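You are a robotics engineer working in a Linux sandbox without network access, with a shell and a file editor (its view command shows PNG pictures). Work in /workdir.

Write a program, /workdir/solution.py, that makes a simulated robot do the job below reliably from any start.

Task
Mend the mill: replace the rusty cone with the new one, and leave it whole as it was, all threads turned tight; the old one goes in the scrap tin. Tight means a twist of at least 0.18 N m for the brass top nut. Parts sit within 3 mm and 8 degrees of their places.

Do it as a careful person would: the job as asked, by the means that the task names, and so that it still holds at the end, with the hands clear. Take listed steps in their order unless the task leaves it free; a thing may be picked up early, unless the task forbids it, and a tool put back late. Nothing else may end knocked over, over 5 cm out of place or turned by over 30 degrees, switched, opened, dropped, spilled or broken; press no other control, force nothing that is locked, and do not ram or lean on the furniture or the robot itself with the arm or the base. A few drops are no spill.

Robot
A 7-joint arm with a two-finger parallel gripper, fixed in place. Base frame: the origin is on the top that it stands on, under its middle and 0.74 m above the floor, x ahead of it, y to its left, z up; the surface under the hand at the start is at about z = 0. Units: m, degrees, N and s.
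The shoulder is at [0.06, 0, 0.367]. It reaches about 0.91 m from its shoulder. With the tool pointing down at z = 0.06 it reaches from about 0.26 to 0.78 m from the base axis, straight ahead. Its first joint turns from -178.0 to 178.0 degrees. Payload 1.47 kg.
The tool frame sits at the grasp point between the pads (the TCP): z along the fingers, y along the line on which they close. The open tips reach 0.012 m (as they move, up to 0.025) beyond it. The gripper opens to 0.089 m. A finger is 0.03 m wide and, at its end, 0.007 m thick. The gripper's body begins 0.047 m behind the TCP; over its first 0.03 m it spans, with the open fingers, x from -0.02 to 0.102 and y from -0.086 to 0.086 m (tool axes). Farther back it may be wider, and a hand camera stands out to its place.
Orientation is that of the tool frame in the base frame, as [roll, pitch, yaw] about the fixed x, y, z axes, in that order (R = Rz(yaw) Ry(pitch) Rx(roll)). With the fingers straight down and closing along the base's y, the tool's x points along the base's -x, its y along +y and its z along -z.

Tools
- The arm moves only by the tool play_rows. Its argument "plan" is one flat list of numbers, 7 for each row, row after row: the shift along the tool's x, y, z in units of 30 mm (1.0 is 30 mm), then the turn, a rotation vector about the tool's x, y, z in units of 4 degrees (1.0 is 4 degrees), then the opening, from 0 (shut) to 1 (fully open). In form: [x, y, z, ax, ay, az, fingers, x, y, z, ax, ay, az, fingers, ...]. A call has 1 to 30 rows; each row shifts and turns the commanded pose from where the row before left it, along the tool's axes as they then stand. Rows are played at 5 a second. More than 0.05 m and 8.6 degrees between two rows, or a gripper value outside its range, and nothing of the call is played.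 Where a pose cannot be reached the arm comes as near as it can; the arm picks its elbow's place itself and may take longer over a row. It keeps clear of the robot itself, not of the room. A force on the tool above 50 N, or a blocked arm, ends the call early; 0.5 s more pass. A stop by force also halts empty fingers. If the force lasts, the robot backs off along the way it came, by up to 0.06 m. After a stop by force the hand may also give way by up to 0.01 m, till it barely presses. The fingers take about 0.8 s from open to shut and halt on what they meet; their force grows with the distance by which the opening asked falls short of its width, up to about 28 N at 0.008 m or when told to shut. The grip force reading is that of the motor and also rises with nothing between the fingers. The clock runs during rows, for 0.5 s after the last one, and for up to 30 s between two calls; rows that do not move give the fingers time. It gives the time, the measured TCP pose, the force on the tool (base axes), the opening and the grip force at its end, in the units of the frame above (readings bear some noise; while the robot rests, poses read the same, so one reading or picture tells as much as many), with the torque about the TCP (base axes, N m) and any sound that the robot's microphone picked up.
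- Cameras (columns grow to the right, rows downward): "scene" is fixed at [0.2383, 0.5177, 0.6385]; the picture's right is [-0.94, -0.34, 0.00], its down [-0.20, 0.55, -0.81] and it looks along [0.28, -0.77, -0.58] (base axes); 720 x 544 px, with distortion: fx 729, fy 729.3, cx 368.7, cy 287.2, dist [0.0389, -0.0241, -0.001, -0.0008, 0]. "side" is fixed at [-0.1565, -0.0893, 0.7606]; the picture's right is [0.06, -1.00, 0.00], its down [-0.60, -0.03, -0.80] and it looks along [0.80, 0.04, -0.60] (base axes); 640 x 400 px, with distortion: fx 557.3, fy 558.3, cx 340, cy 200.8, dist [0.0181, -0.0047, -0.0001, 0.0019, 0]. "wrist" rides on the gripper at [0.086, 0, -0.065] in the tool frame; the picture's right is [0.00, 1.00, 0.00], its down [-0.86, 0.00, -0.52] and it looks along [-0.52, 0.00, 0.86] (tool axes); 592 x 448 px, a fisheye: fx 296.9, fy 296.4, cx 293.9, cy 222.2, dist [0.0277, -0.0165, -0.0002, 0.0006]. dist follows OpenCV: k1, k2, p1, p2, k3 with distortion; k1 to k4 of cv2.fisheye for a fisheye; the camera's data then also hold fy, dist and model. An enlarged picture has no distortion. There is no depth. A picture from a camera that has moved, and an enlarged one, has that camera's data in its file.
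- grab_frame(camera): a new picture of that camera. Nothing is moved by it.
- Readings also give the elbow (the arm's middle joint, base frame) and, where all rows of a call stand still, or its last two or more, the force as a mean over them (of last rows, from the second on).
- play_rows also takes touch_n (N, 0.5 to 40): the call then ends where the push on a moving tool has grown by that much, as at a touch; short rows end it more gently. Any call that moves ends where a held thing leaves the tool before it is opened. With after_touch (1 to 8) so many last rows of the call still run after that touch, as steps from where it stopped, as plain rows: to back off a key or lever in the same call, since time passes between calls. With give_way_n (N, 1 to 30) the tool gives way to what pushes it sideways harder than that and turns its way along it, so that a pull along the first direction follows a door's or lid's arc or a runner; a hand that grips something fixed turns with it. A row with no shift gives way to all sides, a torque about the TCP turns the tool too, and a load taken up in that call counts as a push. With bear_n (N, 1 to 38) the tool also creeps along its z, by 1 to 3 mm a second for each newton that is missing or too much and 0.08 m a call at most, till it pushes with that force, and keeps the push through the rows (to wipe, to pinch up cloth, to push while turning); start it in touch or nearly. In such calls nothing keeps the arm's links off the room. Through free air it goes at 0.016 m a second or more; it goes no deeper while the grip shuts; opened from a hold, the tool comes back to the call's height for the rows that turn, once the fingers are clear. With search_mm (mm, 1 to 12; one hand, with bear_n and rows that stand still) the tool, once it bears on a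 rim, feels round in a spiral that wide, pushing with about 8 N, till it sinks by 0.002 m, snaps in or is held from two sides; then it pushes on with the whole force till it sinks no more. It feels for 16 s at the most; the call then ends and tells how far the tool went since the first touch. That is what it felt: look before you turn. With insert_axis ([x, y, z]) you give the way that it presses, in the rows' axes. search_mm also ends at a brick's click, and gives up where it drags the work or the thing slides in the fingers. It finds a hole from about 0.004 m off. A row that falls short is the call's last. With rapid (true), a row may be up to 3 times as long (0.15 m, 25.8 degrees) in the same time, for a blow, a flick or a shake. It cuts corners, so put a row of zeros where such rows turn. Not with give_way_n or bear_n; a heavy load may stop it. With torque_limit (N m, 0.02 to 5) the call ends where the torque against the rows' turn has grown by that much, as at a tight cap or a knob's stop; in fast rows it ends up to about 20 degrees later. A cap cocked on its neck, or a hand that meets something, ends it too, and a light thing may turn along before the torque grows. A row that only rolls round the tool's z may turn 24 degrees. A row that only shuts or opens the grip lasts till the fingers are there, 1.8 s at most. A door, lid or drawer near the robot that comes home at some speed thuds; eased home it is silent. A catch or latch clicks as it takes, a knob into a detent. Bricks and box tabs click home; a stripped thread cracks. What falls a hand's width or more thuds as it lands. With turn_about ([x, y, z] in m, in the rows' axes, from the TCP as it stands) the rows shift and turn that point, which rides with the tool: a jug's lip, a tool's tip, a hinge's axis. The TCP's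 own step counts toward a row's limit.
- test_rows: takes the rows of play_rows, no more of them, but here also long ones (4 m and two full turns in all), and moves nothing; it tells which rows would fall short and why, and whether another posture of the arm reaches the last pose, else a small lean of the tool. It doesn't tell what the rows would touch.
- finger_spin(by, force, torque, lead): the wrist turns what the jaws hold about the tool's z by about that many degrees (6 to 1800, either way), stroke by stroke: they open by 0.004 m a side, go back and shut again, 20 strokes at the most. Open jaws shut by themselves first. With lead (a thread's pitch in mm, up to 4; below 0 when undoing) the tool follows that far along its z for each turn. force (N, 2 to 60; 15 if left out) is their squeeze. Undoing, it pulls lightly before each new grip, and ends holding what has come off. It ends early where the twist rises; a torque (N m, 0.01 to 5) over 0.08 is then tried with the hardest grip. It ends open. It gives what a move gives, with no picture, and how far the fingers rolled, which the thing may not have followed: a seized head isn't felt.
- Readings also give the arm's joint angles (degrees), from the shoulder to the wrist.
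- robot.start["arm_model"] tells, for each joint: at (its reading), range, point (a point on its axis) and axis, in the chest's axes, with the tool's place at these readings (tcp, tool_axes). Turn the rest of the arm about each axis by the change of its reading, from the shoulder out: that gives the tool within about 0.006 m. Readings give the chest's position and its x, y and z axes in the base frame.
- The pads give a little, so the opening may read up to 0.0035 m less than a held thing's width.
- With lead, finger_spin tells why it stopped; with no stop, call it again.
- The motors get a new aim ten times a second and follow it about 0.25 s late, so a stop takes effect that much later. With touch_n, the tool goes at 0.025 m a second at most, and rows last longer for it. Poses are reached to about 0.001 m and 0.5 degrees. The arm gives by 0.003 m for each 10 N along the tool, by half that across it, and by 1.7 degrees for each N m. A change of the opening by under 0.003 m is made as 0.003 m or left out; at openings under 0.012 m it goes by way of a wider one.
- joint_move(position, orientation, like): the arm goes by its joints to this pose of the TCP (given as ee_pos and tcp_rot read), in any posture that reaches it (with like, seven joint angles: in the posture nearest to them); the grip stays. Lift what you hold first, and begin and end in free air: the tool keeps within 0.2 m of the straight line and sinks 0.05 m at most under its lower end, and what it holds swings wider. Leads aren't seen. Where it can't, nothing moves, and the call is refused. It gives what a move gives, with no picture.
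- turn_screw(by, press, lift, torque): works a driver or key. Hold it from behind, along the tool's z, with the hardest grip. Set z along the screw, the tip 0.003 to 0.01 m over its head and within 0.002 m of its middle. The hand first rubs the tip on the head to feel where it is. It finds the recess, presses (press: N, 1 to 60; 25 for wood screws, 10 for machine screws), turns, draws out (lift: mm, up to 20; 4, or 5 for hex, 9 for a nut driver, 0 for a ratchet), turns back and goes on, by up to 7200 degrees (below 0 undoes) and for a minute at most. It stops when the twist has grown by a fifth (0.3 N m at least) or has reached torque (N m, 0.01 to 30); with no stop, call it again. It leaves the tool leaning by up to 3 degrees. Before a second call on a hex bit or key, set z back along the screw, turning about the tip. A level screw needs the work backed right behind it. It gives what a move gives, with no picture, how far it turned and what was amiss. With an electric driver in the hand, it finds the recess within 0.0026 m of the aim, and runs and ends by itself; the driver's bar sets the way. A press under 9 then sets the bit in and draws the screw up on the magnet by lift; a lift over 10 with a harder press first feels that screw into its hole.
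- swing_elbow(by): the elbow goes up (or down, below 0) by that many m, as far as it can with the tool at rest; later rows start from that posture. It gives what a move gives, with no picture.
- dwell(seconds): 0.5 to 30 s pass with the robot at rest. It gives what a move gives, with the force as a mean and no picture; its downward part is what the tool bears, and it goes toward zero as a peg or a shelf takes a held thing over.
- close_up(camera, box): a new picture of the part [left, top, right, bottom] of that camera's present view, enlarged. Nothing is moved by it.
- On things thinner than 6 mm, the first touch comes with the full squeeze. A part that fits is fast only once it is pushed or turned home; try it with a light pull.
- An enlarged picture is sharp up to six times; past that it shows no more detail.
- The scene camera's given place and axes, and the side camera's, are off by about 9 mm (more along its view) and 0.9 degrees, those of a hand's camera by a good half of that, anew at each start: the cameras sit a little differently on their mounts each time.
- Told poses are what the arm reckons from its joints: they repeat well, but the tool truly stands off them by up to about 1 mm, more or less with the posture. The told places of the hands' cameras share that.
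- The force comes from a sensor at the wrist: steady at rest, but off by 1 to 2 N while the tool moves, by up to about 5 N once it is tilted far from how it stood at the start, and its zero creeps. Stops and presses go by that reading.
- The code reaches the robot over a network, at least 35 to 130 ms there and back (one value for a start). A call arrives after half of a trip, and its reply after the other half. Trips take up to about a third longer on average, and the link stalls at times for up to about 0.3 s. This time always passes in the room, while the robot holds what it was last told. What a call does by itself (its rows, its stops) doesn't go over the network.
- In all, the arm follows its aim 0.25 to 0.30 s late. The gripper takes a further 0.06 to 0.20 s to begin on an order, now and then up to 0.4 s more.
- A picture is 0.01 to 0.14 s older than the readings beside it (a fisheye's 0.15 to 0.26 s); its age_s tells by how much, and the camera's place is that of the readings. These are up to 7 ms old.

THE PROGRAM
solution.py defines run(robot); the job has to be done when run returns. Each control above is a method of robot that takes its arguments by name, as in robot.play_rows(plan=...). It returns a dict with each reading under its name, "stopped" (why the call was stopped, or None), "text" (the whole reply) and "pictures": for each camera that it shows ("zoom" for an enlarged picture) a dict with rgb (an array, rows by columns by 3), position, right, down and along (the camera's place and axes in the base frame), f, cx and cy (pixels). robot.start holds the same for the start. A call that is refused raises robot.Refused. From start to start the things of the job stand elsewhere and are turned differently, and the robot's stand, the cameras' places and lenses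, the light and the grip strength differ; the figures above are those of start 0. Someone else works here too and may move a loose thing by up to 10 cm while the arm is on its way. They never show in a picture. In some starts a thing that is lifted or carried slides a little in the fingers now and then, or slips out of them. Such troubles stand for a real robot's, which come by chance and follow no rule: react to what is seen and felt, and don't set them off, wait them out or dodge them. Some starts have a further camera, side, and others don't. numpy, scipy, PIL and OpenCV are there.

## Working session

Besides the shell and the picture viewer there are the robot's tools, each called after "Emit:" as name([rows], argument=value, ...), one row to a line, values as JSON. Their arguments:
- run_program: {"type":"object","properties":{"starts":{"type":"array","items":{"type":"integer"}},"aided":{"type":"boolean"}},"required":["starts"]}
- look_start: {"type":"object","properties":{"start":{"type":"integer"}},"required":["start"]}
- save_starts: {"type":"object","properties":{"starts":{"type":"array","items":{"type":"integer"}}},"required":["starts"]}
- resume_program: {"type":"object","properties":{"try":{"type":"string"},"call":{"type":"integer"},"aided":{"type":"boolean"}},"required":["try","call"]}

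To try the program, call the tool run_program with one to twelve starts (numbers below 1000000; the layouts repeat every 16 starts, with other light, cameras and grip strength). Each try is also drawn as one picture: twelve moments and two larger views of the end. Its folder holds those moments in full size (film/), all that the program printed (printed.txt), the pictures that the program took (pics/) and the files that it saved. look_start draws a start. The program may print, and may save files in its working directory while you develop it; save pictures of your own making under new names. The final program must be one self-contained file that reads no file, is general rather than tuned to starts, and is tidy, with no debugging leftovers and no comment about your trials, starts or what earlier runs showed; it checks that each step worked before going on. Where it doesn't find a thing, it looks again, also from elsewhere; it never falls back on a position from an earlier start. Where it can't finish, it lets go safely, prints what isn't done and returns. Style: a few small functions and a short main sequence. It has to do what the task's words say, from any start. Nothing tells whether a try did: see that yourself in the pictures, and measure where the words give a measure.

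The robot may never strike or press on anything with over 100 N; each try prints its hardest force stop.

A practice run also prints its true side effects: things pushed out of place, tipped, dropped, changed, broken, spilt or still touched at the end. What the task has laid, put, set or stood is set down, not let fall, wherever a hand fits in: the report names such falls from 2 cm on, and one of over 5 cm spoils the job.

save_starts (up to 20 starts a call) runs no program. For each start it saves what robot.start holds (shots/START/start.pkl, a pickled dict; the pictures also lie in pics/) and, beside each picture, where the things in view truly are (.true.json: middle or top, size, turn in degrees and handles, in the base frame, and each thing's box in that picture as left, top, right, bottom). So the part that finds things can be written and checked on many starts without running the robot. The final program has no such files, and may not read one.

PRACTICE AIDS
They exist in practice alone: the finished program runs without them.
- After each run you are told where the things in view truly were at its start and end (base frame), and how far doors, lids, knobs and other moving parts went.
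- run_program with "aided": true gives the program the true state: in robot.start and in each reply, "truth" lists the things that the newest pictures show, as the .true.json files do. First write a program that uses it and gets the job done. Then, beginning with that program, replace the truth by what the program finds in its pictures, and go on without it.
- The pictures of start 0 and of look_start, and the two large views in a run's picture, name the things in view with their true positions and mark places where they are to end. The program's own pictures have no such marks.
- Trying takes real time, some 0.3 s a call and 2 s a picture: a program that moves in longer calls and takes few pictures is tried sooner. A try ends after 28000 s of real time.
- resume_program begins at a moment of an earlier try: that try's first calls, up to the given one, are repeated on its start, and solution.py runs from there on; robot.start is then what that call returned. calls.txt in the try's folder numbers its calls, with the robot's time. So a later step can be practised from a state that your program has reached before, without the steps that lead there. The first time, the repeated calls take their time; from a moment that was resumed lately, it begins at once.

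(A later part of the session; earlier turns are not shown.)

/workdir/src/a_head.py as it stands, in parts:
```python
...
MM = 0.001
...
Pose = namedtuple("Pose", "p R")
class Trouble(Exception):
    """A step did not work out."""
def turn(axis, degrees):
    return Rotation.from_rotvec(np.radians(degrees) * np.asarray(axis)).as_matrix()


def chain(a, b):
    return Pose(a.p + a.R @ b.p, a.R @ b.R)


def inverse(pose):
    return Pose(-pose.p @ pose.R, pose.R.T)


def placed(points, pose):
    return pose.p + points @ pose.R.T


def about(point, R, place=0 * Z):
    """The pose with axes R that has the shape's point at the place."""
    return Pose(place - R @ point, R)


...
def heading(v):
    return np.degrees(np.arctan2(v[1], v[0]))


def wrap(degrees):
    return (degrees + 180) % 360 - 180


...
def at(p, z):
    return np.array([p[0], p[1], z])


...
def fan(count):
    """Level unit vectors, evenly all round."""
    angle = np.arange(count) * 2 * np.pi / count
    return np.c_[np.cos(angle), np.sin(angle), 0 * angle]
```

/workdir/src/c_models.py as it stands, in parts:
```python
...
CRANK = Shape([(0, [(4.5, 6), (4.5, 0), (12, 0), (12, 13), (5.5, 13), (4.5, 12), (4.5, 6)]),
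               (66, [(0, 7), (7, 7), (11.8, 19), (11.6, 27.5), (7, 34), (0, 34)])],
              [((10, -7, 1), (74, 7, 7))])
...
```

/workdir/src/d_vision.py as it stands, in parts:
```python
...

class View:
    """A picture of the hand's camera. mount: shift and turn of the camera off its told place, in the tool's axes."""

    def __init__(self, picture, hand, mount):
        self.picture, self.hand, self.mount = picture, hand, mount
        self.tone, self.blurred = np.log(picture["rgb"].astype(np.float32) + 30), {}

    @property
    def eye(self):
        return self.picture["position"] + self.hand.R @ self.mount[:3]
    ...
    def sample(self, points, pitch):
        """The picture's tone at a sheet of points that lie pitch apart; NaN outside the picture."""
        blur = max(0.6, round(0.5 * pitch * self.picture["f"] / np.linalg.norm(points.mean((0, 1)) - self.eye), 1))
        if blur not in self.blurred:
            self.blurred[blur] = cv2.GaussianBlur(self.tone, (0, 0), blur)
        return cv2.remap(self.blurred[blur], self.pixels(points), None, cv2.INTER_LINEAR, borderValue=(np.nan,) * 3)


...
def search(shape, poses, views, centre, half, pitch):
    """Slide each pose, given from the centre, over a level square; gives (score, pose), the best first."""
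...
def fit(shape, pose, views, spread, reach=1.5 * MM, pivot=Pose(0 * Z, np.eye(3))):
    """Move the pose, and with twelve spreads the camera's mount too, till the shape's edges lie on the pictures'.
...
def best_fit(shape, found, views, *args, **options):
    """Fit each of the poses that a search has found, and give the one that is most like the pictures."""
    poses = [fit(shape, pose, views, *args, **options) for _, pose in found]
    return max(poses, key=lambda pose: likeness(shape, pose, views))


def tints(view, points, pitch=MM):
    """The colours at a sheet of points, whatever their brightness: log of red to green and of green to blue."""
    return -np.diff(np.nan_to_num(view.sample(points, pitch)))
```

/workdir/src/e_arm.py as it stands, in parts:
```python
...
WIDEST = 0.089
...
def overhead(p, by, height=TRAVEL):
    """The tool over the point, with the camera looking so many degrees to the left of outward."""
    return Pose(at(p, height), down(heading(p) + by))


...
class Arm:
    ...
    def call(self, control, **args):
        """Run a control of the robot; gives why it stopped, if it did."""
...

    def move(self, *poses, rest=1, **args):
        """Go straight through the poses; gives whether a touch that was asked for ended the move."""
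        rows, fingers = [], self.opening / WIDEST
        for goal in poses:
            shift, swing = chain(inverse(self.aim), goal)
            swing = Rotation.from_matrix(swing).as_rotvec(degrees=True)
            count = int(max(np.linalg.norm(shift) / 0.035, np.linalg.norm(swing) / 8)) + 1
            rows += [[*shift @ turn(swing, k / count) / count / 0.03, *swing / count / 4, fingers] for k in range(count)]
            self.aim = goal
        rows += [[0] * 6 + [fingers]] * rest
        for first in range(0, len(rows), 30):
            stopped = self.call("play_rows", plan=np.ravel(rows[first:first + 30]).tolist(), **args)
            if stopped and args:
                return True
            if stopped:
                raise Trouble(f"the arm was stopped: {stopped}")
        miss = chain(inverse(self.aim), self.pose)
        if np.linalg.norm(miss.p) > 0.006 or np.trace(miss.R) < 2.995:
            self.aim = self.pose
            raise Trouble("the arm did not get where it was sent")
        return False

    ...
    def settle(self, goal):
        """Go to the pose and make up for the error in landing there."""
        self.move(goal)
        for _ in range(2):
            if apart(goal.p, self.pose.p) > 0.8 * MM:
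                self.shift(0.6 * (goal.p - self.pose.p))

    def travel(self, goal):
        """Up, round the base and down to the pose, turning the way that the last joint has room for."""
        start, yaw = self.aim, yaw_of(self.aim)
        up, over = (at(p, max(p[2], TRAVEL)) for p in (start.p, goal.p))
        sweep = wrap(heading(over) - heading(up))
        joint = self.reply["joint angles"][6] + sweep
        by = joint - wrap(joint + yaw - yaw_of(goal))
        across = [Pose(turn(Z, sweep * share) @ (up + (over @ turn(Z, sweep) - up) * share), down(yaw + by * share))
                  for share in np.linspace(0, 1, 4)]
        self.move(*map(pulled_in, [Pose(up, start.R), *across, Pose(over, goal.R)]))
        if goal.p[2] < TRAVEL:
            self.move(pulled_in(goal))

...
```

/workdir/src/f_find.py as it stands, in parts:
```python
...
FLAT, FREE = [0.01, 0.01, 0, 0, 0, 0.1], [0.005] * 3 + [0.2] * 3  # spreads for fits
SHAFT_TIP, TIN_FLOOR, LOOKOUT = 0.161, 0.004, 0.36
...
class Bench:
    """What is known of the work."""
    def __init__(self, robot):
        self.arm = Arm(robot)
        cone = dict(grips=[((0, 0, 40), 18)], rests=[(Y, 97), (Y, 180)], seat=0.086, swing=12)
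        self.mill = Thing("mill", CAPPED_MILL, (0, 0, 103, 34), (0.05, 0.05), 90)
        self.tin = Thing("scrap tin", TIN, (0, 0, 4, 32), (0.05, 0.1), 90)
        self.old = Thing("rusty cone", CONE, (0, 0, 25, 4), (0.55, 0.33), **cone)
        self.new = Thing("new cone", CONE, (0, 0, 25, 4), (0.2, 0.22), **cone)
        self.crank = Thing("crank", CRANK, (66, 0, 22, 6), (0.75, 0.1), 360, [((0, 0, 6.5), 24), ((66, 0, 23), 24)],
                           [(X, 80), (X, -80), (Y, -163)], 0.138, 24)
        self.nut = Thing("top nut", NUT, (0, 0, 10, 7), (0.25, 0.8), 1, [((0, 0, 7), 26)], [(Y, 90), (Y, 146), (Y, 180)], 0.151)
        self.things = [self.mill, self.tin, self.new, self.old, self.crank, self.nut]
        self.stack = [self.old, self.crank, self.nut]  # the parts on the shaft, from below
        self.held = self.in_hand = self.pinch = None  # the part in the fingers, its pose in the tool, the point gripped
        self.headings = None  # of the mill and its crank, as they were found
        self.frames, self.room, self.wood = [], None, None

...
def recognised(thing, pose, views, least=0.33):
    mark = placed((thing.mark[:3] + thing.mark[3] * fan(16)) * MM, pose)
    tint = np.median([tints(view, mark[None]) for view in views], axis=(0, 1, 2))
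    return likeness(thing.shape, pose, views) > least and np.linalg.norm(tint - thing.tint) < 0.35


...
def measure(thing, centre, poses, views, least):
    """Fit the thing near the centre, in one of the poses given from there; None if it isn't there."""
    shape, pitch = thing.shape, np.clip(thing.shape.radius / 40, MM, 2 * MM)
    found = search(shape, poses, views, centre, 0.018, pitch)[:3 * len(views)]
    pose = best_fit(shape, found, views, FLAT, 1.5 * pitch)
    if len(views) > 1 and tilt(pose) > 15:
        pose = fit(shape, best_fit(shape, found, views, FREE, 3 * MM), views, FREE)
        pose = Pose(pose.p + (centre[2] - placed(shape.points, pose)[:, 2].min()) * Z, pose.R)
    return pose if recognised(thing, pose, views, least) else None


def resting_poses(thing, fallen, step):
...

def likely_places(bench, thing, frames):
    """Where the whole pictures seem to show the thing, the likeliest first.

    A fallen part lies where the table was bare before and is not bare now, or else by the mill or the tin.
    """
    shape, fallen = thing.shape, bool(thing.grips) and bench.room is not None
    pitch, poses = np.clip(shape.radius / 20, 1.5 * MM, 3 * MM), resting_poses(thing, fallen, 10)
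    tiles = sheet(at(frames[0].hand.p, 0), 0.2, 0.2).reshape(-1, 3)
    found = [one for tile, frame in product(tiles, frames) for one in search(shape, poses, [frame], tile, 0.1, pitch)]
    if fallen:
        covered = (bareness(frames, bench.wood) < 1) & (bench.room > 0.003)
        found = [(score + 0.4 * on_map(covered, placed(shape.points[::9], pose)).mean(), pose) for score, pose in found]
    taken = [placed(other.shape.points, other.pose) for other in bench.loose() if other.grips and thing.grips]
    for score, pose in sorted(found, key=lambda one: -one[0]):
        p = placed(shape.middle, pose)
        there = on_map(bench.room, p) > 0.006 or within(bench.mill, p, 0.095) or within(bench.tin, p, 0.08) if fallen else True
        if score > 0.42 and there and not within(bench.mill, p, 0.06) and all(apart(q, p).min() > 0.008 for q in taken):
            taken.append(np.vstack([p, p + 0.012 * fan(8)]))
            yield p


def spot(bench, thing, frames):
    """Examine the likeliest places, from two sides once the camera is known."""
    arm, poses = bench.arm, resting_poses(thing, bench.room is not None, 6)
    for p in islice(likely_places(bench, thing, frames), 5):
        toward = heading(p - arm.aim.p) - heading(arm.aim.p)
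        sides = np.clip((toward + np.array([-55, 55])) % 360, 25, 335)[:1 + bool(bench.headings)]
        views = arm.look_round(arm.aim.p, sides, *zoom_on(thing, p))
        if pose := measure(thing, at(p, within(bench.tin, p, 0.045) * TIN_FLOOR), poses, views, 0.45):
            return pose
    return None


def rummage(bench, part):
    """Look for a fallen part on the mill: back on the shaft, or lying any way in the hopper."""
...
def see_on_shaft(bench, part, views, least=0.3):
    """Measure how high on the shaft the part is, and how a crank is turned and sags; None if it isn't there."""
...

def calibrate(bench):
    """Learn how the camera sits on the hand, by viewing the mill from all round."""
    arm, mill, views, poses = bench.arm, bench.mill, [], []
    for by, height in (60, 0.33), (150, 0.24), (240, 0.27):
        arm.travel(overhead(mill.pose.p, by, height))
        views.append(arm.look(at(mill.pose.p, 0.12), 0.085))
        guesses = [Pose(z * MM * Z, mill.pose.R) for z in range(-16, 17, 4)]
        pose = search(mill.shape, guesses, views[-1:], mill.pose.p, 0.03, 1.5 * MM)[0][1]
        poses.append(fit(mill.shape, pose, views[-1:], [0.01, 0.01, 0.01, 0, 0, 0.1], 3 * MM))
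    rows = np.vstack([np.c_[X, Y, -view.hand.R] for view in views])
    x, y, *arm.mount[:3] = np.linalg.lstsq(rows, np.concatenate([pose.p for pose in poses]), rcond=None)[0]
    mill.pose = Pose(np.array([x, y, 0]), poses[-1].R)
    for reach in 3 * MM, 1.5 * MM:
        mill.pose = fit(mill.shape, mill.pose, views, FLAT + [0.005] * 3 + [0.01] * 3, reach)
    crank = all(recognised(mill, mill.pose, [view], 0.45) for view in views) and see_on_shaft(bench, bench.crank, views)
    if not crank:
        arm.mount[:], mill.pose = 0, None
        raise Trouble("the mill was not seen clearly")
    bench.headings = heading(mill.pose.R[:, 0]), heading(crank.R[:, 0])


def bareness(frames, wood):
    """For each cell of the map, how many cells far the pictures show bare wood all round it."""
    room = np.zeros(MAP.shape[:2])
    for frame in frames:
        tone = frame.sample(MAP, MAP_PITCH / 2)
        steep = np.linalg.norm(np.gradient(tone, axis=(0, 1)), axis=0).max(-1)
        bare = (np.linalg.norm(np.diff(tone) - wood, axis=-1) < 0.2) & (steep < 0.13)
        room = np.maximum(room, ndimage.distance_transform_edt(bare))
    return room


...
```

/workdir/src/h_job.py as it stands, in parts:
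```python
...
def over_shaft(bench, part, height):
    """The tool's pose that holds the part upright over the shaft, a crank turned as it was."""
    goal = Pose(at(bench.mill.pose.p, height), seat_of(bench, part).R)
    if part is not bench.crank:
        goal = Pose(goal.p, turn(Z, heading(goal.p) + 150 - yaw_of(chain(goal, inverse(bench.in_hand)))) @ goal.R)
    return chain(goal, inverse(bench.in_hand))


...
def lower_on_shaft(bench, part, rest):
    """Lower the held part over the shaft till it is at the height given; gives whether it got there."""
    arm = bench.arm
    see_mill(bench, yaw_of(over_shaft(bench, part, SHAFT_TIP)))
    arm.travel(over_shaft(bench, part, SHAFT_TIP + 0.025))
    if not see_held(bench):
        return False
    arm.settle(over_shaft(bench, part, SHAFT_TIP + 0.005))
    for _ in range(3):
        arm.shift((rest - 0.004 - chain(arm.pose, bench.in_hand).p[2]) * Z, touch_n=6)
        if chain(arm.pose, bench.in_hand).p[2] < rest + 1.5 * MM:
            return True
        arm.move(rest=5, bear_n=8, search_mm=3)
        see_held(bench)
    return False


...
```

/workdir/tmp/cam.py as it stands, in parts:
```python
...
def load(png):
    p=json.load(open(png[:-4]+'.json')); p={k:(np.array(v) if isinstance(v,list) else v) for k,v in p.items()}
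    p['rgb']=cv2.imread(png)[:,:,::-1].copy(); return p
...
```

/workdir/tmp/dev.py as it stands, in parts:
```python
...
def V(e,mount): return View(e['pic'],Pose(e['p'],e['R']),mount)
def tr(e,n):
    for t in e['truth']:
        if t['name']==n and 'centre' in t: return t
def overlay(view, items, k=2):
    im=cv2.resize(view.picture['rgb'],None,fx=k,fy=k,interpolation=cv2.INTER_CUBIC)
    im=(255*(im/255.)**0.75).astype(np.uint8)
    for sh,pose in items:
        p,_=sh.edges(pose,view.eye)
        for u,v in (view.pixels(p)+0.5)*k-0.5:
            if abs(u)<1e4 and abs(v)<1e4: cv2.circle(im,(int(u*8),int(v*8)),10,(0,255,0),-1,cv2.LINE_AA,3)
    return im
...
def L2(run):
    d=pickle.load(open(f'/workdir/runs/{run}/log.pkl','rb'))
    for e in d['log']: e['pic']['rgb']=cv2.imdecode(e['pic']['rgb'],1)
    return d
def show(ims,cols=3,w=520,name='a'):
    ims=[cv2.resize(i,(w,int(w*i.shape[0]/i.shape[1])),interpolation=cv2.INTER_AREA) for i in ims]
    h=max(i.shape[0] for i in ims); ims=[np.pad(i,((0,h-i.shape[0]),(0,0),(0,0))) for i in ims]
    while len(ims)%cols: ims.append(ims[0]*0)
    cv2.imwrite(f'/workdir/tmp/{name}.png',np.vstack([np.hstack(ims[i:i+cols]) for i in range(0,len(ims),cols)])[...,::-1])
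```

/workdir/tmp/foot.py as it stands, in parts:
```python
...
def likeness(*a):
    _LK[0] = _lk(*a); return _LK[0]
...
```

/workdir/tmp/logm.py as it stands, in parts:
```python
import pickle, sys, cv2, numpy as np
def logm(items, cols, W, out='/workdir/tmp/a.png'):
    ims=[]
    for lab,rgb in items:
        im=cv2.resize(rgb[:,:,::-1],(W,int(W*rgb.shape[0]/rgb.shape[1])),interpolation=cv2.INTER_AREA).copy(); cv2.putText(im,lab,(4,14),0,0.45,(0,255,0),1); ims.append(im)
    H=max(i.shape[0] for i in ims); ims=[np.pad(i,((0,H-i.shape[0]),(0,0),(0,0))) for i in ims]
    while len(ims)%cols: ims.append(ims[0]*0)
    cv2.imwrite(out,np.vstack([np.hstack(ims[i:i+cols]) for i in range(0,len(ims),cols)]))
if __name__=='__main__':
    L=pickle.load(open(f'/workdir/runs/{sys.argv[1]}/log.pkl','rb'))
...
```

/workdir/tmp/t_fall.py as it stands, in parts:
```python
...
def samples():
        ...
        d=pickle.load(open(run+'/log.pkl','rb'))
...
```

```bash
cd /workdir && cat tmp/dev.py; sed -n 10,24p runs/017_start25/trace.txt | sed -E 's/ +/ /g; s/\[ /[/g' | cut -c1-170; grep -E "see_on_shaft crank" runs/017_start25/trace.txt | sed -E 's/ +/ /g; s/\[ /[/g' | cut -c1-130; sed -n 255,277p runs/017_start27/trace.txt | grep -v " pic " | sed -E 's/ +/ /g; s/\[ /[/g' | cut -c1-170
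```

```text
import sys, pickle, glob, time, re, os
sys.path.insert(0,'/workdir/tmp')
from logm import logm
exec(compile(''.join(open(f).read() for f in sorted(glob.glob('/workdir/src/[a-z]_*.py'))),'src','exec'))
np.set_printoptions(precision=2, suppress=True, linewidth=160)
def L(run): return pickle.load(open(f'/workdir/runs/{run}/log.pkl','rb'))
def V(e,mount): return View(e['pic'],Pose(e['p'],e['R']),mount)
def tr(e,n):
    for t in e['truth']:
        if t['name']==n and 'centre' in t: return t
def overlay(view, items, k=2):
    im=cv2.resize(view.picture['rgb'],None,fx=k,fy=k,interpolation=cv2.INTER_CUBIC)
    im=(255*(im/255.)**0.75).astype(np.uint8)
    for sh,pose in items:
        p,_=sh.edges(pose,view.eye)
        for u,v in (view.pixels(p)+0.5)*k-0.5:
            if abs(u)<1e4 and abs(v)<1e4: cv2.circle(im,(int(u*8),int(v*8)),10,(0,255,0),-1,cv2.LINE_AA,3)
    return im
RUNS=['010_start0','010_start1','010_start2','010_start3']
def L2(run):
    d=pickle.load(open(f'/workdir/runs/{run}/log.pkl','rb'))
    for e in d['log']: e['pic']['rgb']=cv2.imdecode(e['pic']['rgb'],1)
    return d
def show(ims,cols=3,w=520,name='a'):
    ims=[cv2.resize(i,(w,int(w*i.shape[0]/i.shape[1])),interpolation=cv2.INTER_AREA) for i in ims]
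    h=max(i.shape[0] for i in ims); ims=[np.pad(i,((0,h-i.shape[0]),(0,0),(0,0))) for i in ims]
    while len(ims)%cols: ims.append(ims[0]*0)
    cv2.imwrite(f'/workdir/tmp/{name}.png',np.vstack([np.hstack(ims[i:i+cols]) for i in range(0,len(ims),cols)])[...,::-1])
9 19s play_r [471.8 -164.2 361. ] y-160 l-0 F [0. 0.1 0.2] w88.8 j [-13 -6 -9 118 -1 68 -41] 
10 pic 4 close_up
 recognised mill True like 0.54 tint [3 3] [398. -441.3 86.1] y58.9 t0.0 err [11. 2.7 5.1] y-107 t0
11 26s play_r [397.8 -441.6 330.1] y12 l-0 F [0. -0.1 0.1] w88.8 j [-27 19 -30 95 10 69 109] 
12 pic 5 close_up
13 30s play_r [397.9 -441.5 249.2] y-258 l0 F [0.1 0. 0.1] w88.8 j [-37 22 -18 103 7 57 21] 
14 31s play_r [398.1 -441.8 240. ] y-258 l0 F [0.4 0.4 0.4] w88.8 j [-37 22 -18 103 8 56 20] 
15 pic 6 close_up
16 36s play_r [397.5 -441.4 270.1] y-168 l0 F [0. 0. 0.2] w88.8 j [-47 19 -6 102 2 59 -66] 
17 pic 7 close_up
 recognised mill True like 0.65 tint [7 4] [388.7 -445.6 86.1] y59.5 t0.0 err [1.7 -1.6 5.1] y-107 t0
 recognised mill True like 0.54 tint [7 6] [388.7 -445.6 86.1] y59.5 t0.0 err [1.7 -1.6 5.1] y-107 t0
 recognised mill True like 0.65 tint [7 5] [388.7 -445.6 86.1] y59.5 t0.0 err [1.7 -1.6 5.1] y-107 t0
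 see_on_shaft crank like 0.39 dz9.6 [380.2 -477.5 164.2] y-105.5 t1.9 err [3.2 -1.5 9.2] y-107 t0
 calibrate [-1.9 -2.7 -3.9 -1. -12.6 0.2] crank -105.5
 see_on_shaft crank like 0.39 dz9.6 [380.2 -477.5 164.2] y-105.5 t1.9 err [3.2 -1.5 9.2] y-107 t0
 see_on_shaft crank like 0.53 dz0.7 [379.6 -478.1 152.2] y-105.7 t6.1 err [2.6 -1.1 0.2] y-107 t7
 see_on_shaft crank like 0.62 dz1.5 [386.2 -479.2 153.4] y-93.9 t5.3 err [1.2 -0.2 1.4] y-93 t7
 see_on_shaft crank like 0.38 dz12.2 [385.5 -479.2 162.8] y-94.2 t7.7 err [-0.5 -2.2 7.8] y-93 t0
 see_on_shaft crank like 0.66 dz0.5 [388.2 -479.5 151.6] y-91.0 t6.8 err [2.2 -0.5 -0.4] y-91 t7
 see_on_shaft crank like 0.56 dz0.2 [385. -478.7 154.3] y-94.4 t1.8 err [0. 0.3 2.3] y-92 t6
 see_on_shaft crank like 0.65 dz0.7 [385.8 -479.1 153.1] y-93.9 t4.5 err [0.8 -0.1 1.1] y-92 t6
 see_on_shaft crank like 0.62 dz0.7 [385.5 -478.9 153.4] y-94.1 t4.0 err [0.5 0.1 1.4] y-93 t6
 see_on_shaft crank like 0.38 dz7.6 [384.7 -479.2 158.9] y-94.6 t6.4 err [-0.3 -2.2 3.9] y-93 t0
 see_on_shaft crank like 0.70 dz0.3 [387.9 -479.5 151.5] y-89.4 t6.4 err [1.9 -0.5 -0.5] y-90 t7
 see_on_shaft crank like 0.70 dz0.8 [387. -479.5 151.8] y-91.1 t6.8 err [2. -0.5 -0.2] y-92 t6
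 see_on_shaft crank like 0.69 dz0.4 [387.1 -479.3 151.3] y-91.0 t6.9 err [2.1 -0.3 -0.7] y-92 t6
 see_on_shaft crank like 0.60 dz0.2 [384.8 -478.8 154. ] y-94.4 t2.1 err [-0.2 0.2 2. ] y-92 t7
 see_on_shaft crank like 0.42 dz9.2 [385.1 -478.5 160.4] y-94.0 t7.1 err [0.1 -2.5 5.4] y-93 t0
 see_on_shaft crank like 0.72 dz0.5 [385.1 -478.4 151.9] y-94.6 t6.1 err [1.1 -0.4 -0.1] y-95 t7
 see_on_shaft crank like 0.61 dz0.6 [385.6 -478.3 153.3] y-94.0 t4.1 err [0.6 -0.3 1.3] y-93 t7
 see_on_shaft crank like 0.44 dz8.1 [384.8 -478.5 159.5] y-94.6 t6.2 err [-0.2 -2.5 4.5] y-94 t0
 see_on_shaft crank like 0.72 dz1.4 [385.5 -477.7 152.7] y-94.2 t6.3 err [1.5 -0.7 0.7] y-94 t7
 see_on_shaft crank like 0.66 dz1.2 [385.6 -477.7 153.7] y-94.0 t4.4 err [0.6 -0.7 1.7] y-93 t7
 see_on_shaft crank like 0.52 dz-0.5 [385.1 -476.6 154.4] y-94.7 t0.6 err [1.1 -1.6 -0.6] y-95 t0
195 946s play_r touch_n=15 [149.8 -725.1 80.1] y-211 l-13 F [0.1 0.2 -1.4] w17.6 j [-89 68 7 53 6 51 -59] 
196 950s play_r [270.9 -488.5 250.2] y-265 l1 F [-0.1 0. -1.3] w17.6 j [-64 17 -3 109 1 55 17] 
 recognised mill True like 0.86 tint [6 5] [341.2 -481. 80.5] y48.3 t0.0 err [0.2 -1. -0.5] y-40 t0
198 954s play_r [341. -480.5 250.6] y-265 l-12 F [-0.2 0. -1.3] w17.6 j [-55 14 -3 116 -6 39 31] 
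199 956s play_r [340.7 -480.3 237.3] y-265 l-12 F [-0.1 0.1 -1.4] w17.6 j [-55 15 -4 117 -7 37 31] 
 see_held new cone True like 0.66 [-8.3 0.2 49.4] lean 13.1 err [-0.8 -0.1 1.3] y-21 t1
201 958s play_r [340.8 -479.7 216.1] y-265 l-13 F [0. -0.1 -1.3] w17.6 j [-54 17 -4 118 -8 33 32] 
202 959s play_r [341. -478.6 216.2] y-265 l-13 F [0. -0.3 -1.1] w17.6 j [-54 17 -4 118 -8 33 33] 
203 960s play_r touch_n=6 [341. -478.8 209.4] y-265 l-13 F [-0.2 0.1 -1.2] w17.6 j [-54 18 -4 119 -8 32 33] stopped in row 1: the force on the tool changed by as much as 
204 964s play_r bear_n=8 search_mm=3 [340.4 -480.4 194.9] y-265 l-12 F [-0.6 0.8 -0.8] w17.2 j [-55 20 -4 118 -6 32 32] stopped in row 5: it sank and bears again, or is h
 see_held new cone True like 0.66 [-11.2 0.1 48.7] lean 17.3 err [-0.4 0.2 0.8] y-16 t6
206 966s play_r touch_n=6 [340.4 -480.4 194.7] y-265 l-12 F [-0.5 0.4 -0.5] w17.2 j [-55 20 -4 118 -6 32 32] stopped in row 1: the force on the tool changed by as much as
207 974s play_r bear_n=8 search_mm=3 [340.3 -479.9 136.8] y-265 l-9 F [-0.3 0.1 -0.2] w17.2 j [-55 28 -4 117 -5 27 30] stopped in row 5: it sank and bears again, or is he
 see_held new cone True like 0.50 [-4.7 0.4 48.4] lean 8.3 err [-0.6 -1.6 2.3] y-13 t0
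209 976s play_r touch_n=6 [340.3 -479.8 136.8] y-265 l-9 F [-0.4 0.4 0.1] w17.2 j [-55 28 -4 117 -5 27 30] stopped in row 2: the force on the tool changed by as much as w
210 994s play_r bear_n=8 search_mm=3 [341.2 -479. 135.9] y-266 l-10 F [-3.6 1.3 7.9] w17.2 j [-53 28 -6 117 -4 27 31] 
 see_held new cone True like 0.41 [-6.4 0.3 46.7] lean 10.9 err [-0.7 -1.2 2.8] y-14 t0
!! TROUBLE the new cone did not go on the shaft
```

```bash
cd /workdir && cat > tmp/v1.py <<'E'
exec(open('/workdir/tmp/dev.py').read())
d=L2('017_start25'); 
print([ (i,d['log'][i]['pic']['rgb'].shape) for i in (1,4,5,6,7)])
show([d['log'][i]['pic']['rgb'] for i in (2,4,5,6,7,9)],3,520)
E
python3 tmp/v1.py
```

```text
[(1, (448, 592, 3)), (4, (592, 592, 3)), (5, (592, 592, 3)), (6, (592, 592, 3)), (7, (592, 592, 3))]
```

View /workdir/tmp/a.png

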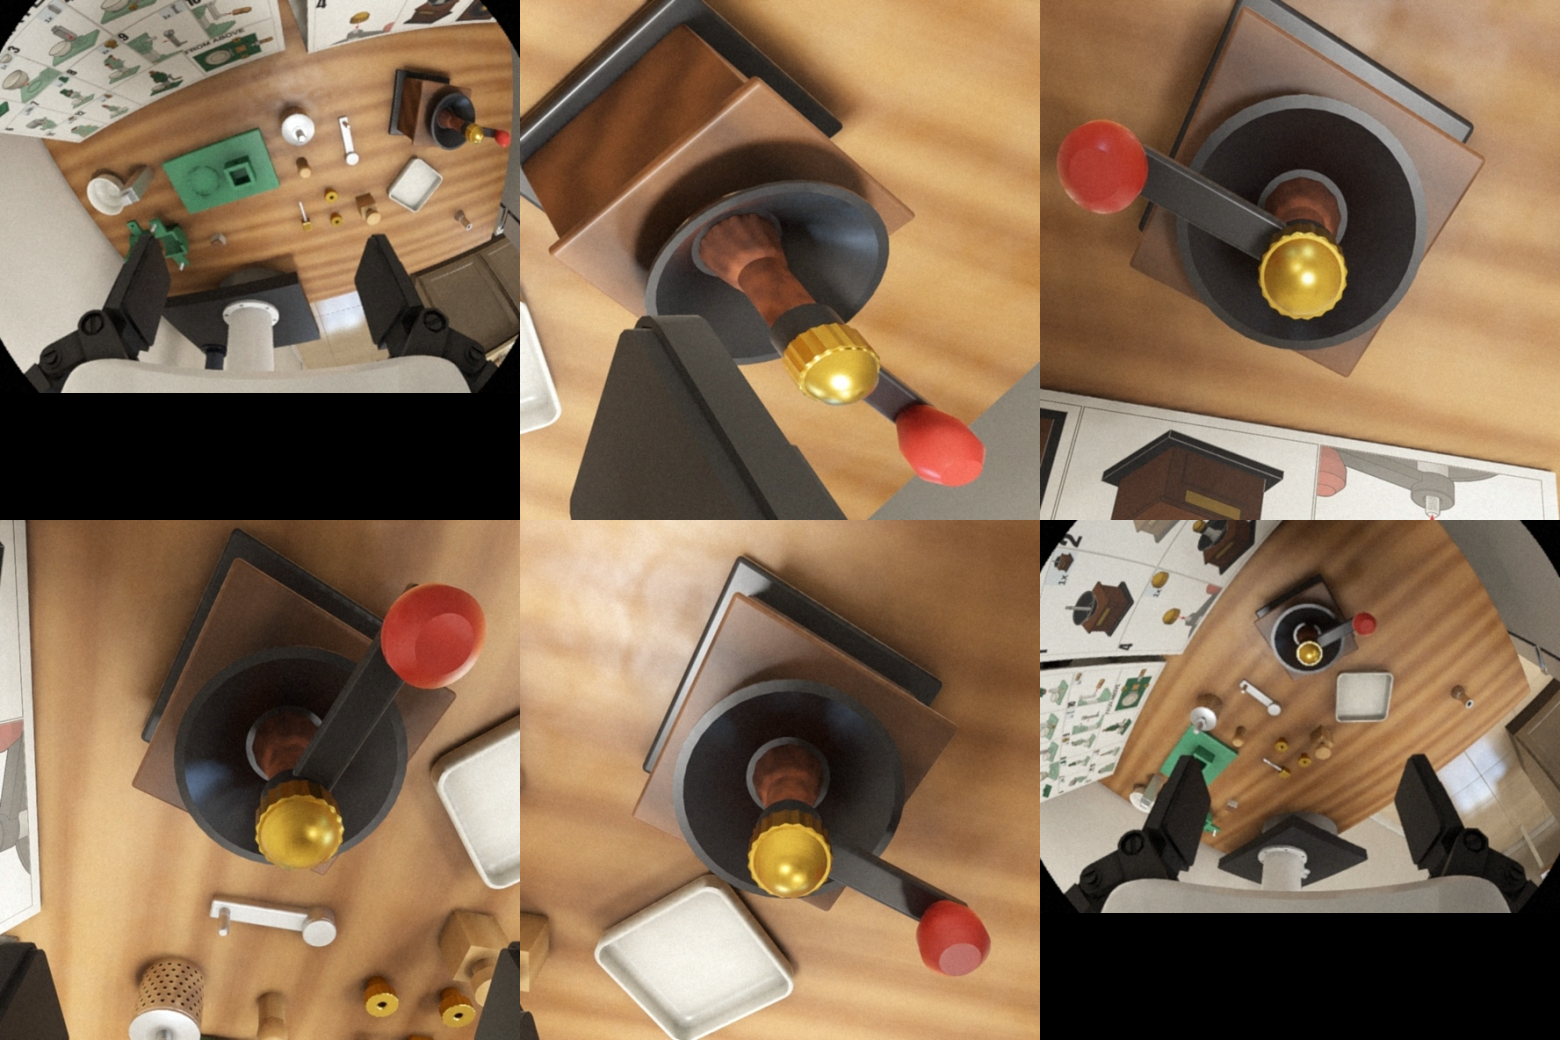

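```bash
cd /workdir && python3 - <<'E'
def sub(p,a,b):
    s=open(p).read(); assert s.count(a)==1,(p,a,s.count(a)); open(p,'w').write(s.replace(a,b))
sub('src/d_vision.py',"""        blur = max(0.6, round(0.5 * pitch * self.picture["f"] / np.linalg.norm(points.mean((0, 1)) - self.eye), 1))
""","""        blur = 0.5 * pitch * self.picture["f"] / np.linalg.norm(points.mean((0, 1)) - self.eye)
        blur = BLURS[abs(BLURS - blur).argmin()]
""")
sub('src/d_vision.py',"""
class View:""","""
BLURS = 0.6 * 1.4 ** np.arange(8)  # in pixels


class View:""")
s=open('src/e_arm.py').read()
a=s.index("    def move(self"); b=s.index("    def travel(self")
s=s[:a]+'''    def play(self, poses, rest=1, **args):
        """Play rows straight through the poses; gives whether a touch that was asked for ended them."""
        rows, fingers = [], self.opening / WIDEST
        for goal in poses:
            shift, swing = chain(inverse(self.aim), goal)
            swing = Rotation.from_matrix(swing).as_rotvec(degrees=True)
            count = int(max(np.linalg.norm(shift) / 0.035, np.linalg.norm(swing) / 8)) + 1
            rows += [[*shift @ turn(swing, k / count) / count / 0.03, *swing / count / 4, fingers] for k in range(count)]
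            self.aim = goal
        rows += [[0] * 6 + [fingers]] * rest
        for first in range(0, len(rows), 30):
            if stopped := self.call("play_rows", plan=np.ravel(rows[first:first + 30]).tolist(), **args):
                if not args:
                    raise Trouble(f"the arm was stopped: {stopped}")
                return True
        return False

    def move(self, *poses, within=2 * MM, **args):
        """Play the poses, check the landing and make up for a small miss."""
        for _ in range(3):
            if self.play(poses, **args):
                return True
            probes = np.array([0.04 * X, 0.04 * Z])
            miss = np.linalg.norm(placed(probes, poses[-1]) - placed(probes, self.pose), axis=1).max()
            if miss < within:
                break
            self.aim, poses = self.pose, poses[-1:]
            if miss > 0.015:
                break
        if miss > 0.005:
            raise Trouble("the arm did not get where it was sent")
        return False

    def shift(self, by, **args):
        return self.move(Pose(self.aim.p + by, self.aim.R), **args)

    def grip(self, opening):
        self.opening = opening
        self.play([], rest=2)

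'''+s[b:]
open('src/e_arm.py','w').write(s)
sub('src/h_job.py',"arm.settle(over_shaft(bench, part, SHAFT_TIP + 0.005))","arm.move(over_shaft(bench, part, SHAFT_TIP + 0.005), within=MM)")
sub('src/h_job.py',"arm.move(rest=5, bear_n=8, search_mm=3)","arm.play([], rest=5, bear_n=8, search_mm=3)")
E
cat > tmp/t_tint.py <<'E'
exec(open('/workdir/tmp/dev.py').read())
res={}
for s in (17,18,20,21,22,27):
    d=L2(f'017_start{s}'); n=0
    txt=open(f'/workdir/runs/017_start{s}/trace.txt').read().splitlines()
    for i,l in enumerate(txt):
        if 'recognised crank' in l and ' pic ' in txt[i-1]:
            k=int(txt[i-1].split()[2]); e=d['log'][k]; t=tr(e,'mill crank')
            if not t or t['tilt']>5: continue
            n+=1
            if n>6: break
            v=V(e,d['mount']); pose=about(CRANK.middle,turn(Z,t['yaw']),np.array(t['centre']))
            out=[]
            for z,r in ((22,6),(24,9.5),(22,10.5)):
                tt=tints(v,placed(((66,0,z)+r*fan(16))*MM,pose)[None])[0]
                out.append(np.median(tt,0))
            print(s,k,np.round(e['p'][2],2),*out)
E
python3 tmp/t_tint.py
```

```text
17 45 0.25 [0.47 0.09] [0.98 0.27] [0.96 0.3 ]
17 61 0.25 [0.6  0.12] [0.96 0.28] [0.95 0.31]
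17 62 0.08 [0.25 0.08] [0.86 0.29] [0.84 0.32]
17 67 0.36 [0.84 0.2 ] [0.97 0.27] [0.94 0.28]
17 68 0.08 [0.26 0.08] [0.86 0.3 ] [0.79 0.32]
17 73 0.36 [0.85 0.21] [0.97 0.29] [0.95 0.28]
18 24 0.25 [0.53 0.07] [0.96 0.23] [0.94 0.26]
18 42 0.25 [0.52 0.06] [0.96 0.23] [0.94 0.26]
18 43 0.08 [0.44 0.07] [0.83 0.25] [0.76 0.25]
20 24 0.25 [0.51 0.14] [0.91 0.3 ] [0.89 0.32]
20 41 0.25 [0.52 0.14] [0.9 0.3] [0.88 0.32]
20 42 0.08 [0.43 0.12] [0.86 0.31] [0.85 0.32]
21 24 0.25 [0.55 0.06] [0.89 0.23] [0.88 0.24]
21 40 0.25 [0.55 0.06] [0.89 0.22] [0.87 0.24]
21 41 0.08 [0.33 0.02] [0.9  0.22] [0.88 0.23]
21 46 0.36 [0.59 0.06] [0.88 0.19] [0.84 0.21]
21 47 0.08 [0.33 0.02] [0.89 0.21] [0.88 0.23]
21 52 0.36 [0.6  0.07] [0.88 0.18] [0.85 0.2 ]
22 24 0.25 [0.57 0.14] [0.93 0.28] [0.85 0.3 ]
22 40 0.25 [0.58 0.15] [0.94 0.3 ] [0.87 0.31]
22 41 0.08 [0.56 0.14] [0.9  0.28] [0.76 0.31]
27 24 0.25 [0.38 0.05] [0.92 0.21] [0.88 0.24]
27 29 0.36 [0.33 0.06] [0.95 0.23] [0.9  0.26]
27 30 0.25 [0.38 0.05] [0.92 0.22] [0.89 0.25]
27 35 0.36 [0.5  0.07] [0.94 0.21] [0.83 0.27]
27 36 0.25 [0.41 0.05] [0.91 0.21] [0.88 0.25]
27 41 0.36 [0.36 0.06] [0.93 0.21] [0.87 0.25]
```

```bash
cd /workdir && cat > tmp/ed.py <<'E'
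def sub(p,a,b):
    p='/workdir/src/'+p; s=open(p).read(); assert s.count(a)==1,(p,a,s.count(a)); open(p,'w').write(s.replace(a,b))
def between(p,a,b,new):
    p='/workdir/src/'+p; s=open(p).read(); i=s.index(a); j=s.index(b,i+1) if b else len(s); open(p,'w').write(s[:i]+new+s[j:])
E
python3 - <<'E'
exec(open('/workdir/tmp/ed.py').read())
sub('f_find.py','(66, 0, 22, 6), (0.75, 0.1)','(66, 0, 24, 9.5), (0.87, 0.23)')
between('f_find.py','def calibrate(bench):','def bareness','''def calibrate(bench):
    """Learn how the camera sits on the hand, by viewing the mill from all round."""
    arm, mill, views, poses = bench.arm, bench.mill, [], []
    guesses = at_any_height(resting_poses(mill, False, 5))
    for by, height in (60, 0.33), (150, 0.24), (240, 0.27):
        arm.travel(overhead(mill.pose.p, by, height))
        views.append(arm.look(at(mill.pose.p, 0.12), 0.085))
        found = search(mill.shape, guesses, views[-1:], mill.pose.p, 0.03, 1.5 * MM)[:4]
        poses.append(best_fit(mill.shape, found, views[-1:], [0.01, 0.01, 0.01, 0, 0, 0.1], 3 * MM))
    rows = np.vstack([np.c_[X, Y, -view.hand.R] for view in views])
    x, y, *arm.mount[:3] = np.linalg.lstsq(rows, np.concatenate([pose.p for pose in poses]), rcond=None)[0]
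    mill.pose = max((Pose(np.array([x, y, 0]), pose.R) for pose in poses), key=lambda pose: likeness(mill.shape, pose, views))
    for reach in 3 * MM, 1.5 * MM:
        mill.pose = fit(mill.shape, mill.pose, views, FLAT + [0.005] * 3 + [0.01] * 3, reach)
    crank = recognised(mill, mill.pose, views, 0.6) and see_on_shaft(bench, bench.crank, views)
    if not crank:
        arm.mount[:], mill.pose = 0, None
        raise Trouble("the mill was not seen clearly")
    bench.headings = heading(mill.pose.R[:, 0]), heading(crank.R[:, 0])


''')
sub('f_find.py','''def likely_places(''','''def at_any_height(poses):
    """The poses as a camera may show them that is not yet known well."""
    return [Pose(pose.p + z * MM * Z, pose.R) for pose in poses for z in range(-15, 16, 5)]


def likely_places(''')
sub('f_find.py','''    arm, poses = bench.arm, resting_poses(thing, bench.room is not None, 6)
''','''    arm, poses = bench.arm, resting_poses(thing, bench.room is not None, 6)
    poses = poses if bench.headings else at_any_height(poses)
''')
sub('f_find.py','''    found = search(shape, poses, views, centre, 0.018, pitch)[:3 * len(views)]''','''    found = search(shape, poses, views, centre, 0.018, pitch)[:3 + 3 * len(views)]''')
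E
cat > tmp/t_cal.py <<'E'
exec(open('/workdir/tmp/dev.py').read())
import resource
class FA:
    def __init__(s,vs): s.vs=list(vs); s.mount=np.zeros(6)
    def travel(s,g): pass
    def look(s,*a): return V(s.vs.pop(0),s.mount)
for run in sys.argv[1:]:
    d=L2(run); txt=open(f'/workdir/runs/{run}/trace.txt').read().splitlines()
    ks=[int(l.split()[2]) for l in txt[:[i for i,l in enumerate(txt) if ' calibrate ' in l or 'seen clearly' in l][0]] if ' pic ' in l][-4:]
    class R: start=None
    b=Bench.__new__(Bench); A=Arm; Arm=lambda r:FA([d['log'][k] for k in ks[1:]]); b.__init__(None); Arm=A
    t=tr(d['log'][ks[1]],'pimento mill'); c=np.array(t['centre'])
    t0=time.process_time()
    v=V(d['log'][ks[0]],b.arm.mount)
    pose=measure(b.mill,at(c,0)+[.006,.004,0],at_any_height(resting_poses(b.mill,False,6)),[v],-1)
    t1=time.process_time()
    print(run,'first %.2f'%likeness(b.mill.shape,pose,[v]),(pose.p-at(c,0))*1e3,'yaw %.1f'%(wrap(4*(heading(pose.R[:,0])-t['yaw']))/4),'%.0fs'%(t1-t0),end=' | ')
    b.mill.pose=Pose(at(pose.p,0),pose.R)
    try: calibrate(b)
    except Trouble as e: print(e); continue
    vs=[V(d['log'][k],b.arm.mount) for k in ks[1:]]
    print('like %.2f'%likeness(b.mill.shape,b.mill.pose,vs),(b.mill.pose.p-c)[:2]*1e3,'yaw %.1f crank %.1f'%(wrap(4*(b.headings[0]-t['yaw']))/4,wrap(b.headings[1]-t['yaw'])),b.arm.mount*1e3,'%.0fs'%(time.process_time()-t1),resource.getrusage(0).ru_maxrss//1024)
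E
python3 tmp/t_cal.py 017_start25 017_start17 017_start18 016_start0 017_start21 017_start27
```

```text
017_start25 first 0.68 [ 9.62 -1.93 -5.  ] yaw -0.3 1s | like 0.78 [ 1.61 -1.65] yaw -0.2 crank 2.0 [-3.88 -2.42 -4.08  0.01 -5.5   0.37] 12s 440
017_start17 first 0.74 [ -3.38  -0.59 -15.  ] yaw -0.1 1s | like 0.81 [0.62 0.05] yaw 0.8 crank 0.7 [  4.2   -2.56 -12.94  -4.12  -2.82 -10.03] 12s 494
017_start18 first 0.64 [-6.43 -1.22 10.  ] yaw 2.2 1s | like 0.79 [0.44 0.79] yaw 0.7 crank 0.7 [ 4.03  3.34  3.84 -4.12 19.36 -1.85] 12s 494
016_start0 first 0.82 [-3.12  1.93  5.  ] yaw 0.1 1s | like 0.80 [-0.29 -0.11] yaw 0.0 crank 0.9 [-3.52  3.35  4.91  1.46  4.21  0.14] 11s 494
017_start21 first 0.64 [-0.15  3.12 -0.  ] yaw -1.6 1s | like 0.80 [0.5 0.3] yaw 0.8 crank 0.8 [-0.4   0.63 -3.33  8.    7.5   0.26] 11s 494
017_start27 first 0.78 [ -0.56  -4.35 -10.  ] yaw -1.4 1s | like 0.79 [ 0.09 -0.31] yaw -1.2 crank -0.8 [ 0.93  2.08 -9.78  3.55 -3.04 -1.14] 11s 658
```

```bash
cd /workdir && cat tmp/t_fall.py; cat tmp/collect.py; ls -d runs/016*; grep -h -E "rummage|TROUBLE" runs/017_start19/trace.txt | head -3; grep -n -B6 -A3 "slipped" runs/017_start19/trace.txt | sed -E 's/ +/ /g; s/\[ /[/g' | cut -c1-170
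```

```text
exec(open('/workdir/tmp/dev.py').read())
from multiprocessing import Pool
class A: pass
def bench_of(d,st):
    old=Arm.__init__; Arm.__init__=lambda s,r:None; b=Bench(None); Arm.__init__=old
    for t in b.things: t.pose=st['poses'][t.name] and Pose(*st['poses'][t.name])
    b.stack=[t for n in st['stack'] for t in b.things if t.name==n]; b.headings=st['headings']
    b.frames=[V(e,d['mount']) for e in d['log'][1:d['states']['samples'][0]['frames'][0]] if e['pic'].get('model')=='fisheye'][:9]
    new=b.new.pose; b.new.pose=Pose(np.array([t for t in (tr(e,'new cone') for e in d['log']) if t][0]['centre']),np.eye(3)); map_table(b); b.new.pose=new
    return b
def samples():
    for run in sorted(glob.glob('/workdir/runs/016*')):
        d=pickle.load(open(run+'/log.pkl','rb'))
        for i,s in enumerate(d['states']['samples']):
            if s['zooms']: yield os.path.basename(run),i,s['truth']['centre'][2]>.07
def res(th,pose,vs,t):
    if pose is None: return 'None'
    return f"like {likeness(th.shape,pose,vs):.2f} err {((placed(th.shape.middle,pose)-t['centre'])*1000).round()} t{tilt(pose):.0f}"
def one(a):
    d=L2(a[0]); s=d['states']['samples'][a[1]]; b=bench_of(d,s['state']); th=[t for t in b.things if t.name==s['part']][0]; t=s['truth']; c=np.array(t['centre'])
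    t0=time.time(); P=list(islice(likely_places(b,th,[V(d['log'][k],d['mount']) for k in s['frames']]),12))
    r=[i+1 for i,p in enumerate(P) if apart(p,c)<.016]; out=f"{a[0][9:]} {th.name} t{t['tilt']} rank {r[:1]} {time.time()-t0:.0f}s"
    for zz in (s['zooms'][:2],s['zooms'][2::2]):
        if zz:
            vs=[V(d['log'][k],d['mount']) for k in zz]
            out+=' | '+res(th,measure(th,at(P[r[0]-1] if r else c,0),resting_poses(th,True,6),vs,0.1),vs,t)
    return out
if __name__=='__main__':
    print('\n'.join(Pool(8).map(one,[a for a in samples() if not a[2]],1)))

# ---- data collection: drop each part, record pictures
def _tru(b, part):
    b.arm.look()
    for t in _LOG[-1]['truth']:
        if t['name'] == _NAMES.get(part.name, part.name) and 'centre' in t: return t
def _record(b, part, S):
    arm = b.arm; n0 = len(_LOG)
    here = arm.pose.p
    p = at(np.clip(apart(here, 0 * Z), 0.45, 0.62) * unit(at(here, 0)), LOOKOUT)
    arm.look_round(p, (60, 180, 300))
    ts = [t for e in _LOG[n0:] for t in e['truth'] if t['name'] == _NAMES.get(part.name, part.name) and 'centre' in t]
    if not ts: return _t('!! lost', part.name)
    t = ts[-1]; c = np.array(t['centre']); s = dict(part=part.name, truth=t, frames=list(range(n0, n0 + 3)), state=_state(b))
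    n1 = len(_LOG)
    if c[2] > .07:
        arm.look_round(at(b.mill.pose.p, TRAVEL), (50, 150, 270), at(b.mill.pose.p, .135), .09)
    elif c[2] > 0:
        toward = heading(c - arm.aim.p) - heading(arm.aim.p)
        arm.look_round(p, np.clip((toward + np.array([-55, 55])) % 360, 25, 335), c, part.shape.radius + .018)
        if room_at(b, c) > 0.02 and apart(c, 0 * Z) > .36: arm.look_round(at(c, TRAVEL), (70, 160, 250), c, part.shape.radius + .018)
    s['zooms'] = list(range(n1, len(_LOG))); S.append(s); _t('!! sample', part.name, c, t['yaw'], t['tilt'])
    return c
def mend(b):
    g = np.random.default_rng(int(abs(b.arm.robot.start['ee_pos'][1]) * 1e4) + SEED); arm = b.arm; S = _STATES['samples'] = []
    get_ready(b)
    inh = None
    hop = [b.nut, b.nut, b.old, b.new][g.integers(4)]
    for part in b.nut, b.crank, b.old, b.new:
        try:
            take(b, part)
            axis = b.mill.pose.p
            if part is hop: p = at(axis + g.uniform(.012, .035) * fan(36)[g.integers(36)], g.uniform(.225, .25))
            else:
                q = free_places(b)[0]; p = at(axis + (q - axis) * g.uniform(.35, 1), TRAVEL)
                if part is b.crank: p = at(axis + (q - axis) * g.uniform(.1, .8), TRAVEL)
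            arm.travel(Pose(p, down(yaw_of(arm.aim)) if twist(p, yaw_of(arm.aim)) < 135 else down(heading(p) + 150)))
            arm.grip(.05)
        except Trouble:
            if part in b.stack: return
        b.held = None; part.pose = None
        arm.call('dwell', seconds=3); arm.grip(WIDEST)
        c = _record(b, part, S)
        if inh: _record(b, inh, S)
        if c is not None and c[2] > .07: inh = part
def run(robot, _r=run):
    globals()['_run'] = lambda r: mend(Bench(r))
    _r(robot)
runs/016_start0
runs/016_start10
runs/016_start12
runs/016_start14
runs/016_start3
runs/016_start4
runs/016_start8
runs/016_start9
!! TROUBLE the part slipped out of the fingers
== rummage top nut
!! TROUBLE the fingers cannot get at the top nut
60-45 258s finger by=-900 force=30 lead=-1.25 [226.7 -411.5 184.4] y-100 l-0 F [-0.1 0.2 -0.1] w39.2 j [-50 9 -18 133 4 39 -150] -890.0 
61-46 260s play_r [226.3 -410.9 184.3] y-100 l-0 F [0. 0. 0.1] w42.0 j [-50 8 -18 133 4 39 -150] 
62-47 320s finger by=-900 force=30 lead=-1.25 [226.5 -410.9 191.6] y-100 l-0 F [0. -0.1 -0.7] w25.5 j [-49 8 -19 132 3 41 -150] -720.0 it has come off its thread and is s
63-48 321s play_r touch_n=15 [226.5 -410.8 193.5] y-100 l-0 F [-0.1 -0.2 -0.5] w25.5 j [-49 8 -19 132 3 41 -150] 
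64-== set_down
65-49 328s play_r [91.4 -460.9 250.6] y54 l0 F [0. 0. 0.] w0.0 j [-52 5 -35 126 4 50 37] stopped in row 30: the held thing left the tool
66:!! TROUBLE the part slipped out of the fingers
67-== back_off
68-50 331s dwell seconds=2 [91.5 -460.8 250.5] y54 l-0 F [0.1 0.1 0.3] w0.0 j [-52 5 -35 126 4 50 37] 
69-51 332s play_r [91.5 -460.8 250.5] y54 l-0 F [0. 0.2 0. ] w0.0 j [-52 5 -35 126 4 50 37] 
```

```bash
cd /workdir && cat > tmp/t_hop.py <<'E'
exec(open('/workdir/tmp/t_fall.py').read().split("if __name__")[0])
def light(d,st):
    old=Arm.__init__; Arm.__init__=lambda s,r:None; b=Bench(None); Arm.__init__=old
    for t in b.things: t.pose=st['poses'][t.name] and Pose(*st['poses'][t.name])
    b.stack=[t for n in st['stack'] for t in b.things if t.name==n]; b.headings=st['headings']; return b
def hop(a):
    global view_shaft, recognised
    d=pickle.load(open(f'/workdir/runs/{a[0]}/log.pkl','rb')); s=d['states']['samples'][a[1]]; b=light(d,s['state']); th=[t for t in b.things if t.name==s['part']][0]; t=s['truth']
    for k in s['zooms']: d['log'][k]['pic']['rgb']=cv2.imdecode(d['log'][k]['pic']['rgb'],1)
    vs=[V(d['log'][k],d['mount']) for k in s['zooms']]
    m=tr(d['log'][s['zooms'][0]],'pimento mill'); b.mill.pose=Pose(at(m['centre'],0),turn(Z,m['yaw']))
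    view_shaft=lambda *a:vs; recognised=lambda *a:True
    st=[x.name for x in b.stack]; t0=time.process_time(); pose=rummage(b,th)
    print(a[0],a[1],th.name,st,'true',((np.array(t['centre'])-b.mill.pose.p)*1e3).round(),'t',t['tilt'],'|',res(th,pose,vs,t),'shaft' if th in b.stack else '','%.0fs'%(time.process_time()-t0),flush=True)
    return overlay(vs[1],[(th.shape,pose)] if pose else [],1)
if __name__=='__main__':
    show(Pool(2).map(hop,[a for a in samples() if a[2]],1),5,330)
E
python3 tmp/t_hop.py
```

```text
016_start14 2 top nut ['rusty cone'] true [ 16.  14. 108.] t 134 | like 0.54 err [ 0. -0. -1.] t138  2s
016_start14 0 top nut ['rusty cone', 'crank'] true [ 16.  14. 107.] t 134 | like 0.40 err [ 5.  2. -7.] t28  2s
016_start3 0 top nut ['rusty cone', 'crank'] true [  0.   0. 169.] t 0 | like 0.66 err [0. 0. 0.] t0 shaft 0s
016_start4 0 top nut ['rusty cone', 'crank'] true [ 19.  13. 106.] t 166 | like 0.54 err [-0.  2.  1.] t162  2s
016_start4 2 top nut ['rusty cone'] true [ 19.  13. 106.] t 167 | like 0.57 err [0. 1. 1.] t166  2s
016_start4 4 top nut [] true [ 12.   9. 102.] t 134 | like 0.46 err [ 4.  3. -1.] t8  2s
016_start4 6 top nut [] true [ 12.   9. 102.] t 134 | like 0.49 err [ 4.  3. -2.] t13  2s
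016_start3 1 crank ['rusty cone'] true [ -7. -34. 152.] t 7 | like 0.61 err [ 1.  1. -1.] t7 shaft 9s
016_start8 3 new cone [] true [ -3. -13. 124.] t 18 | like 0.53 err [-2. -8.  0.] t28  15s
```

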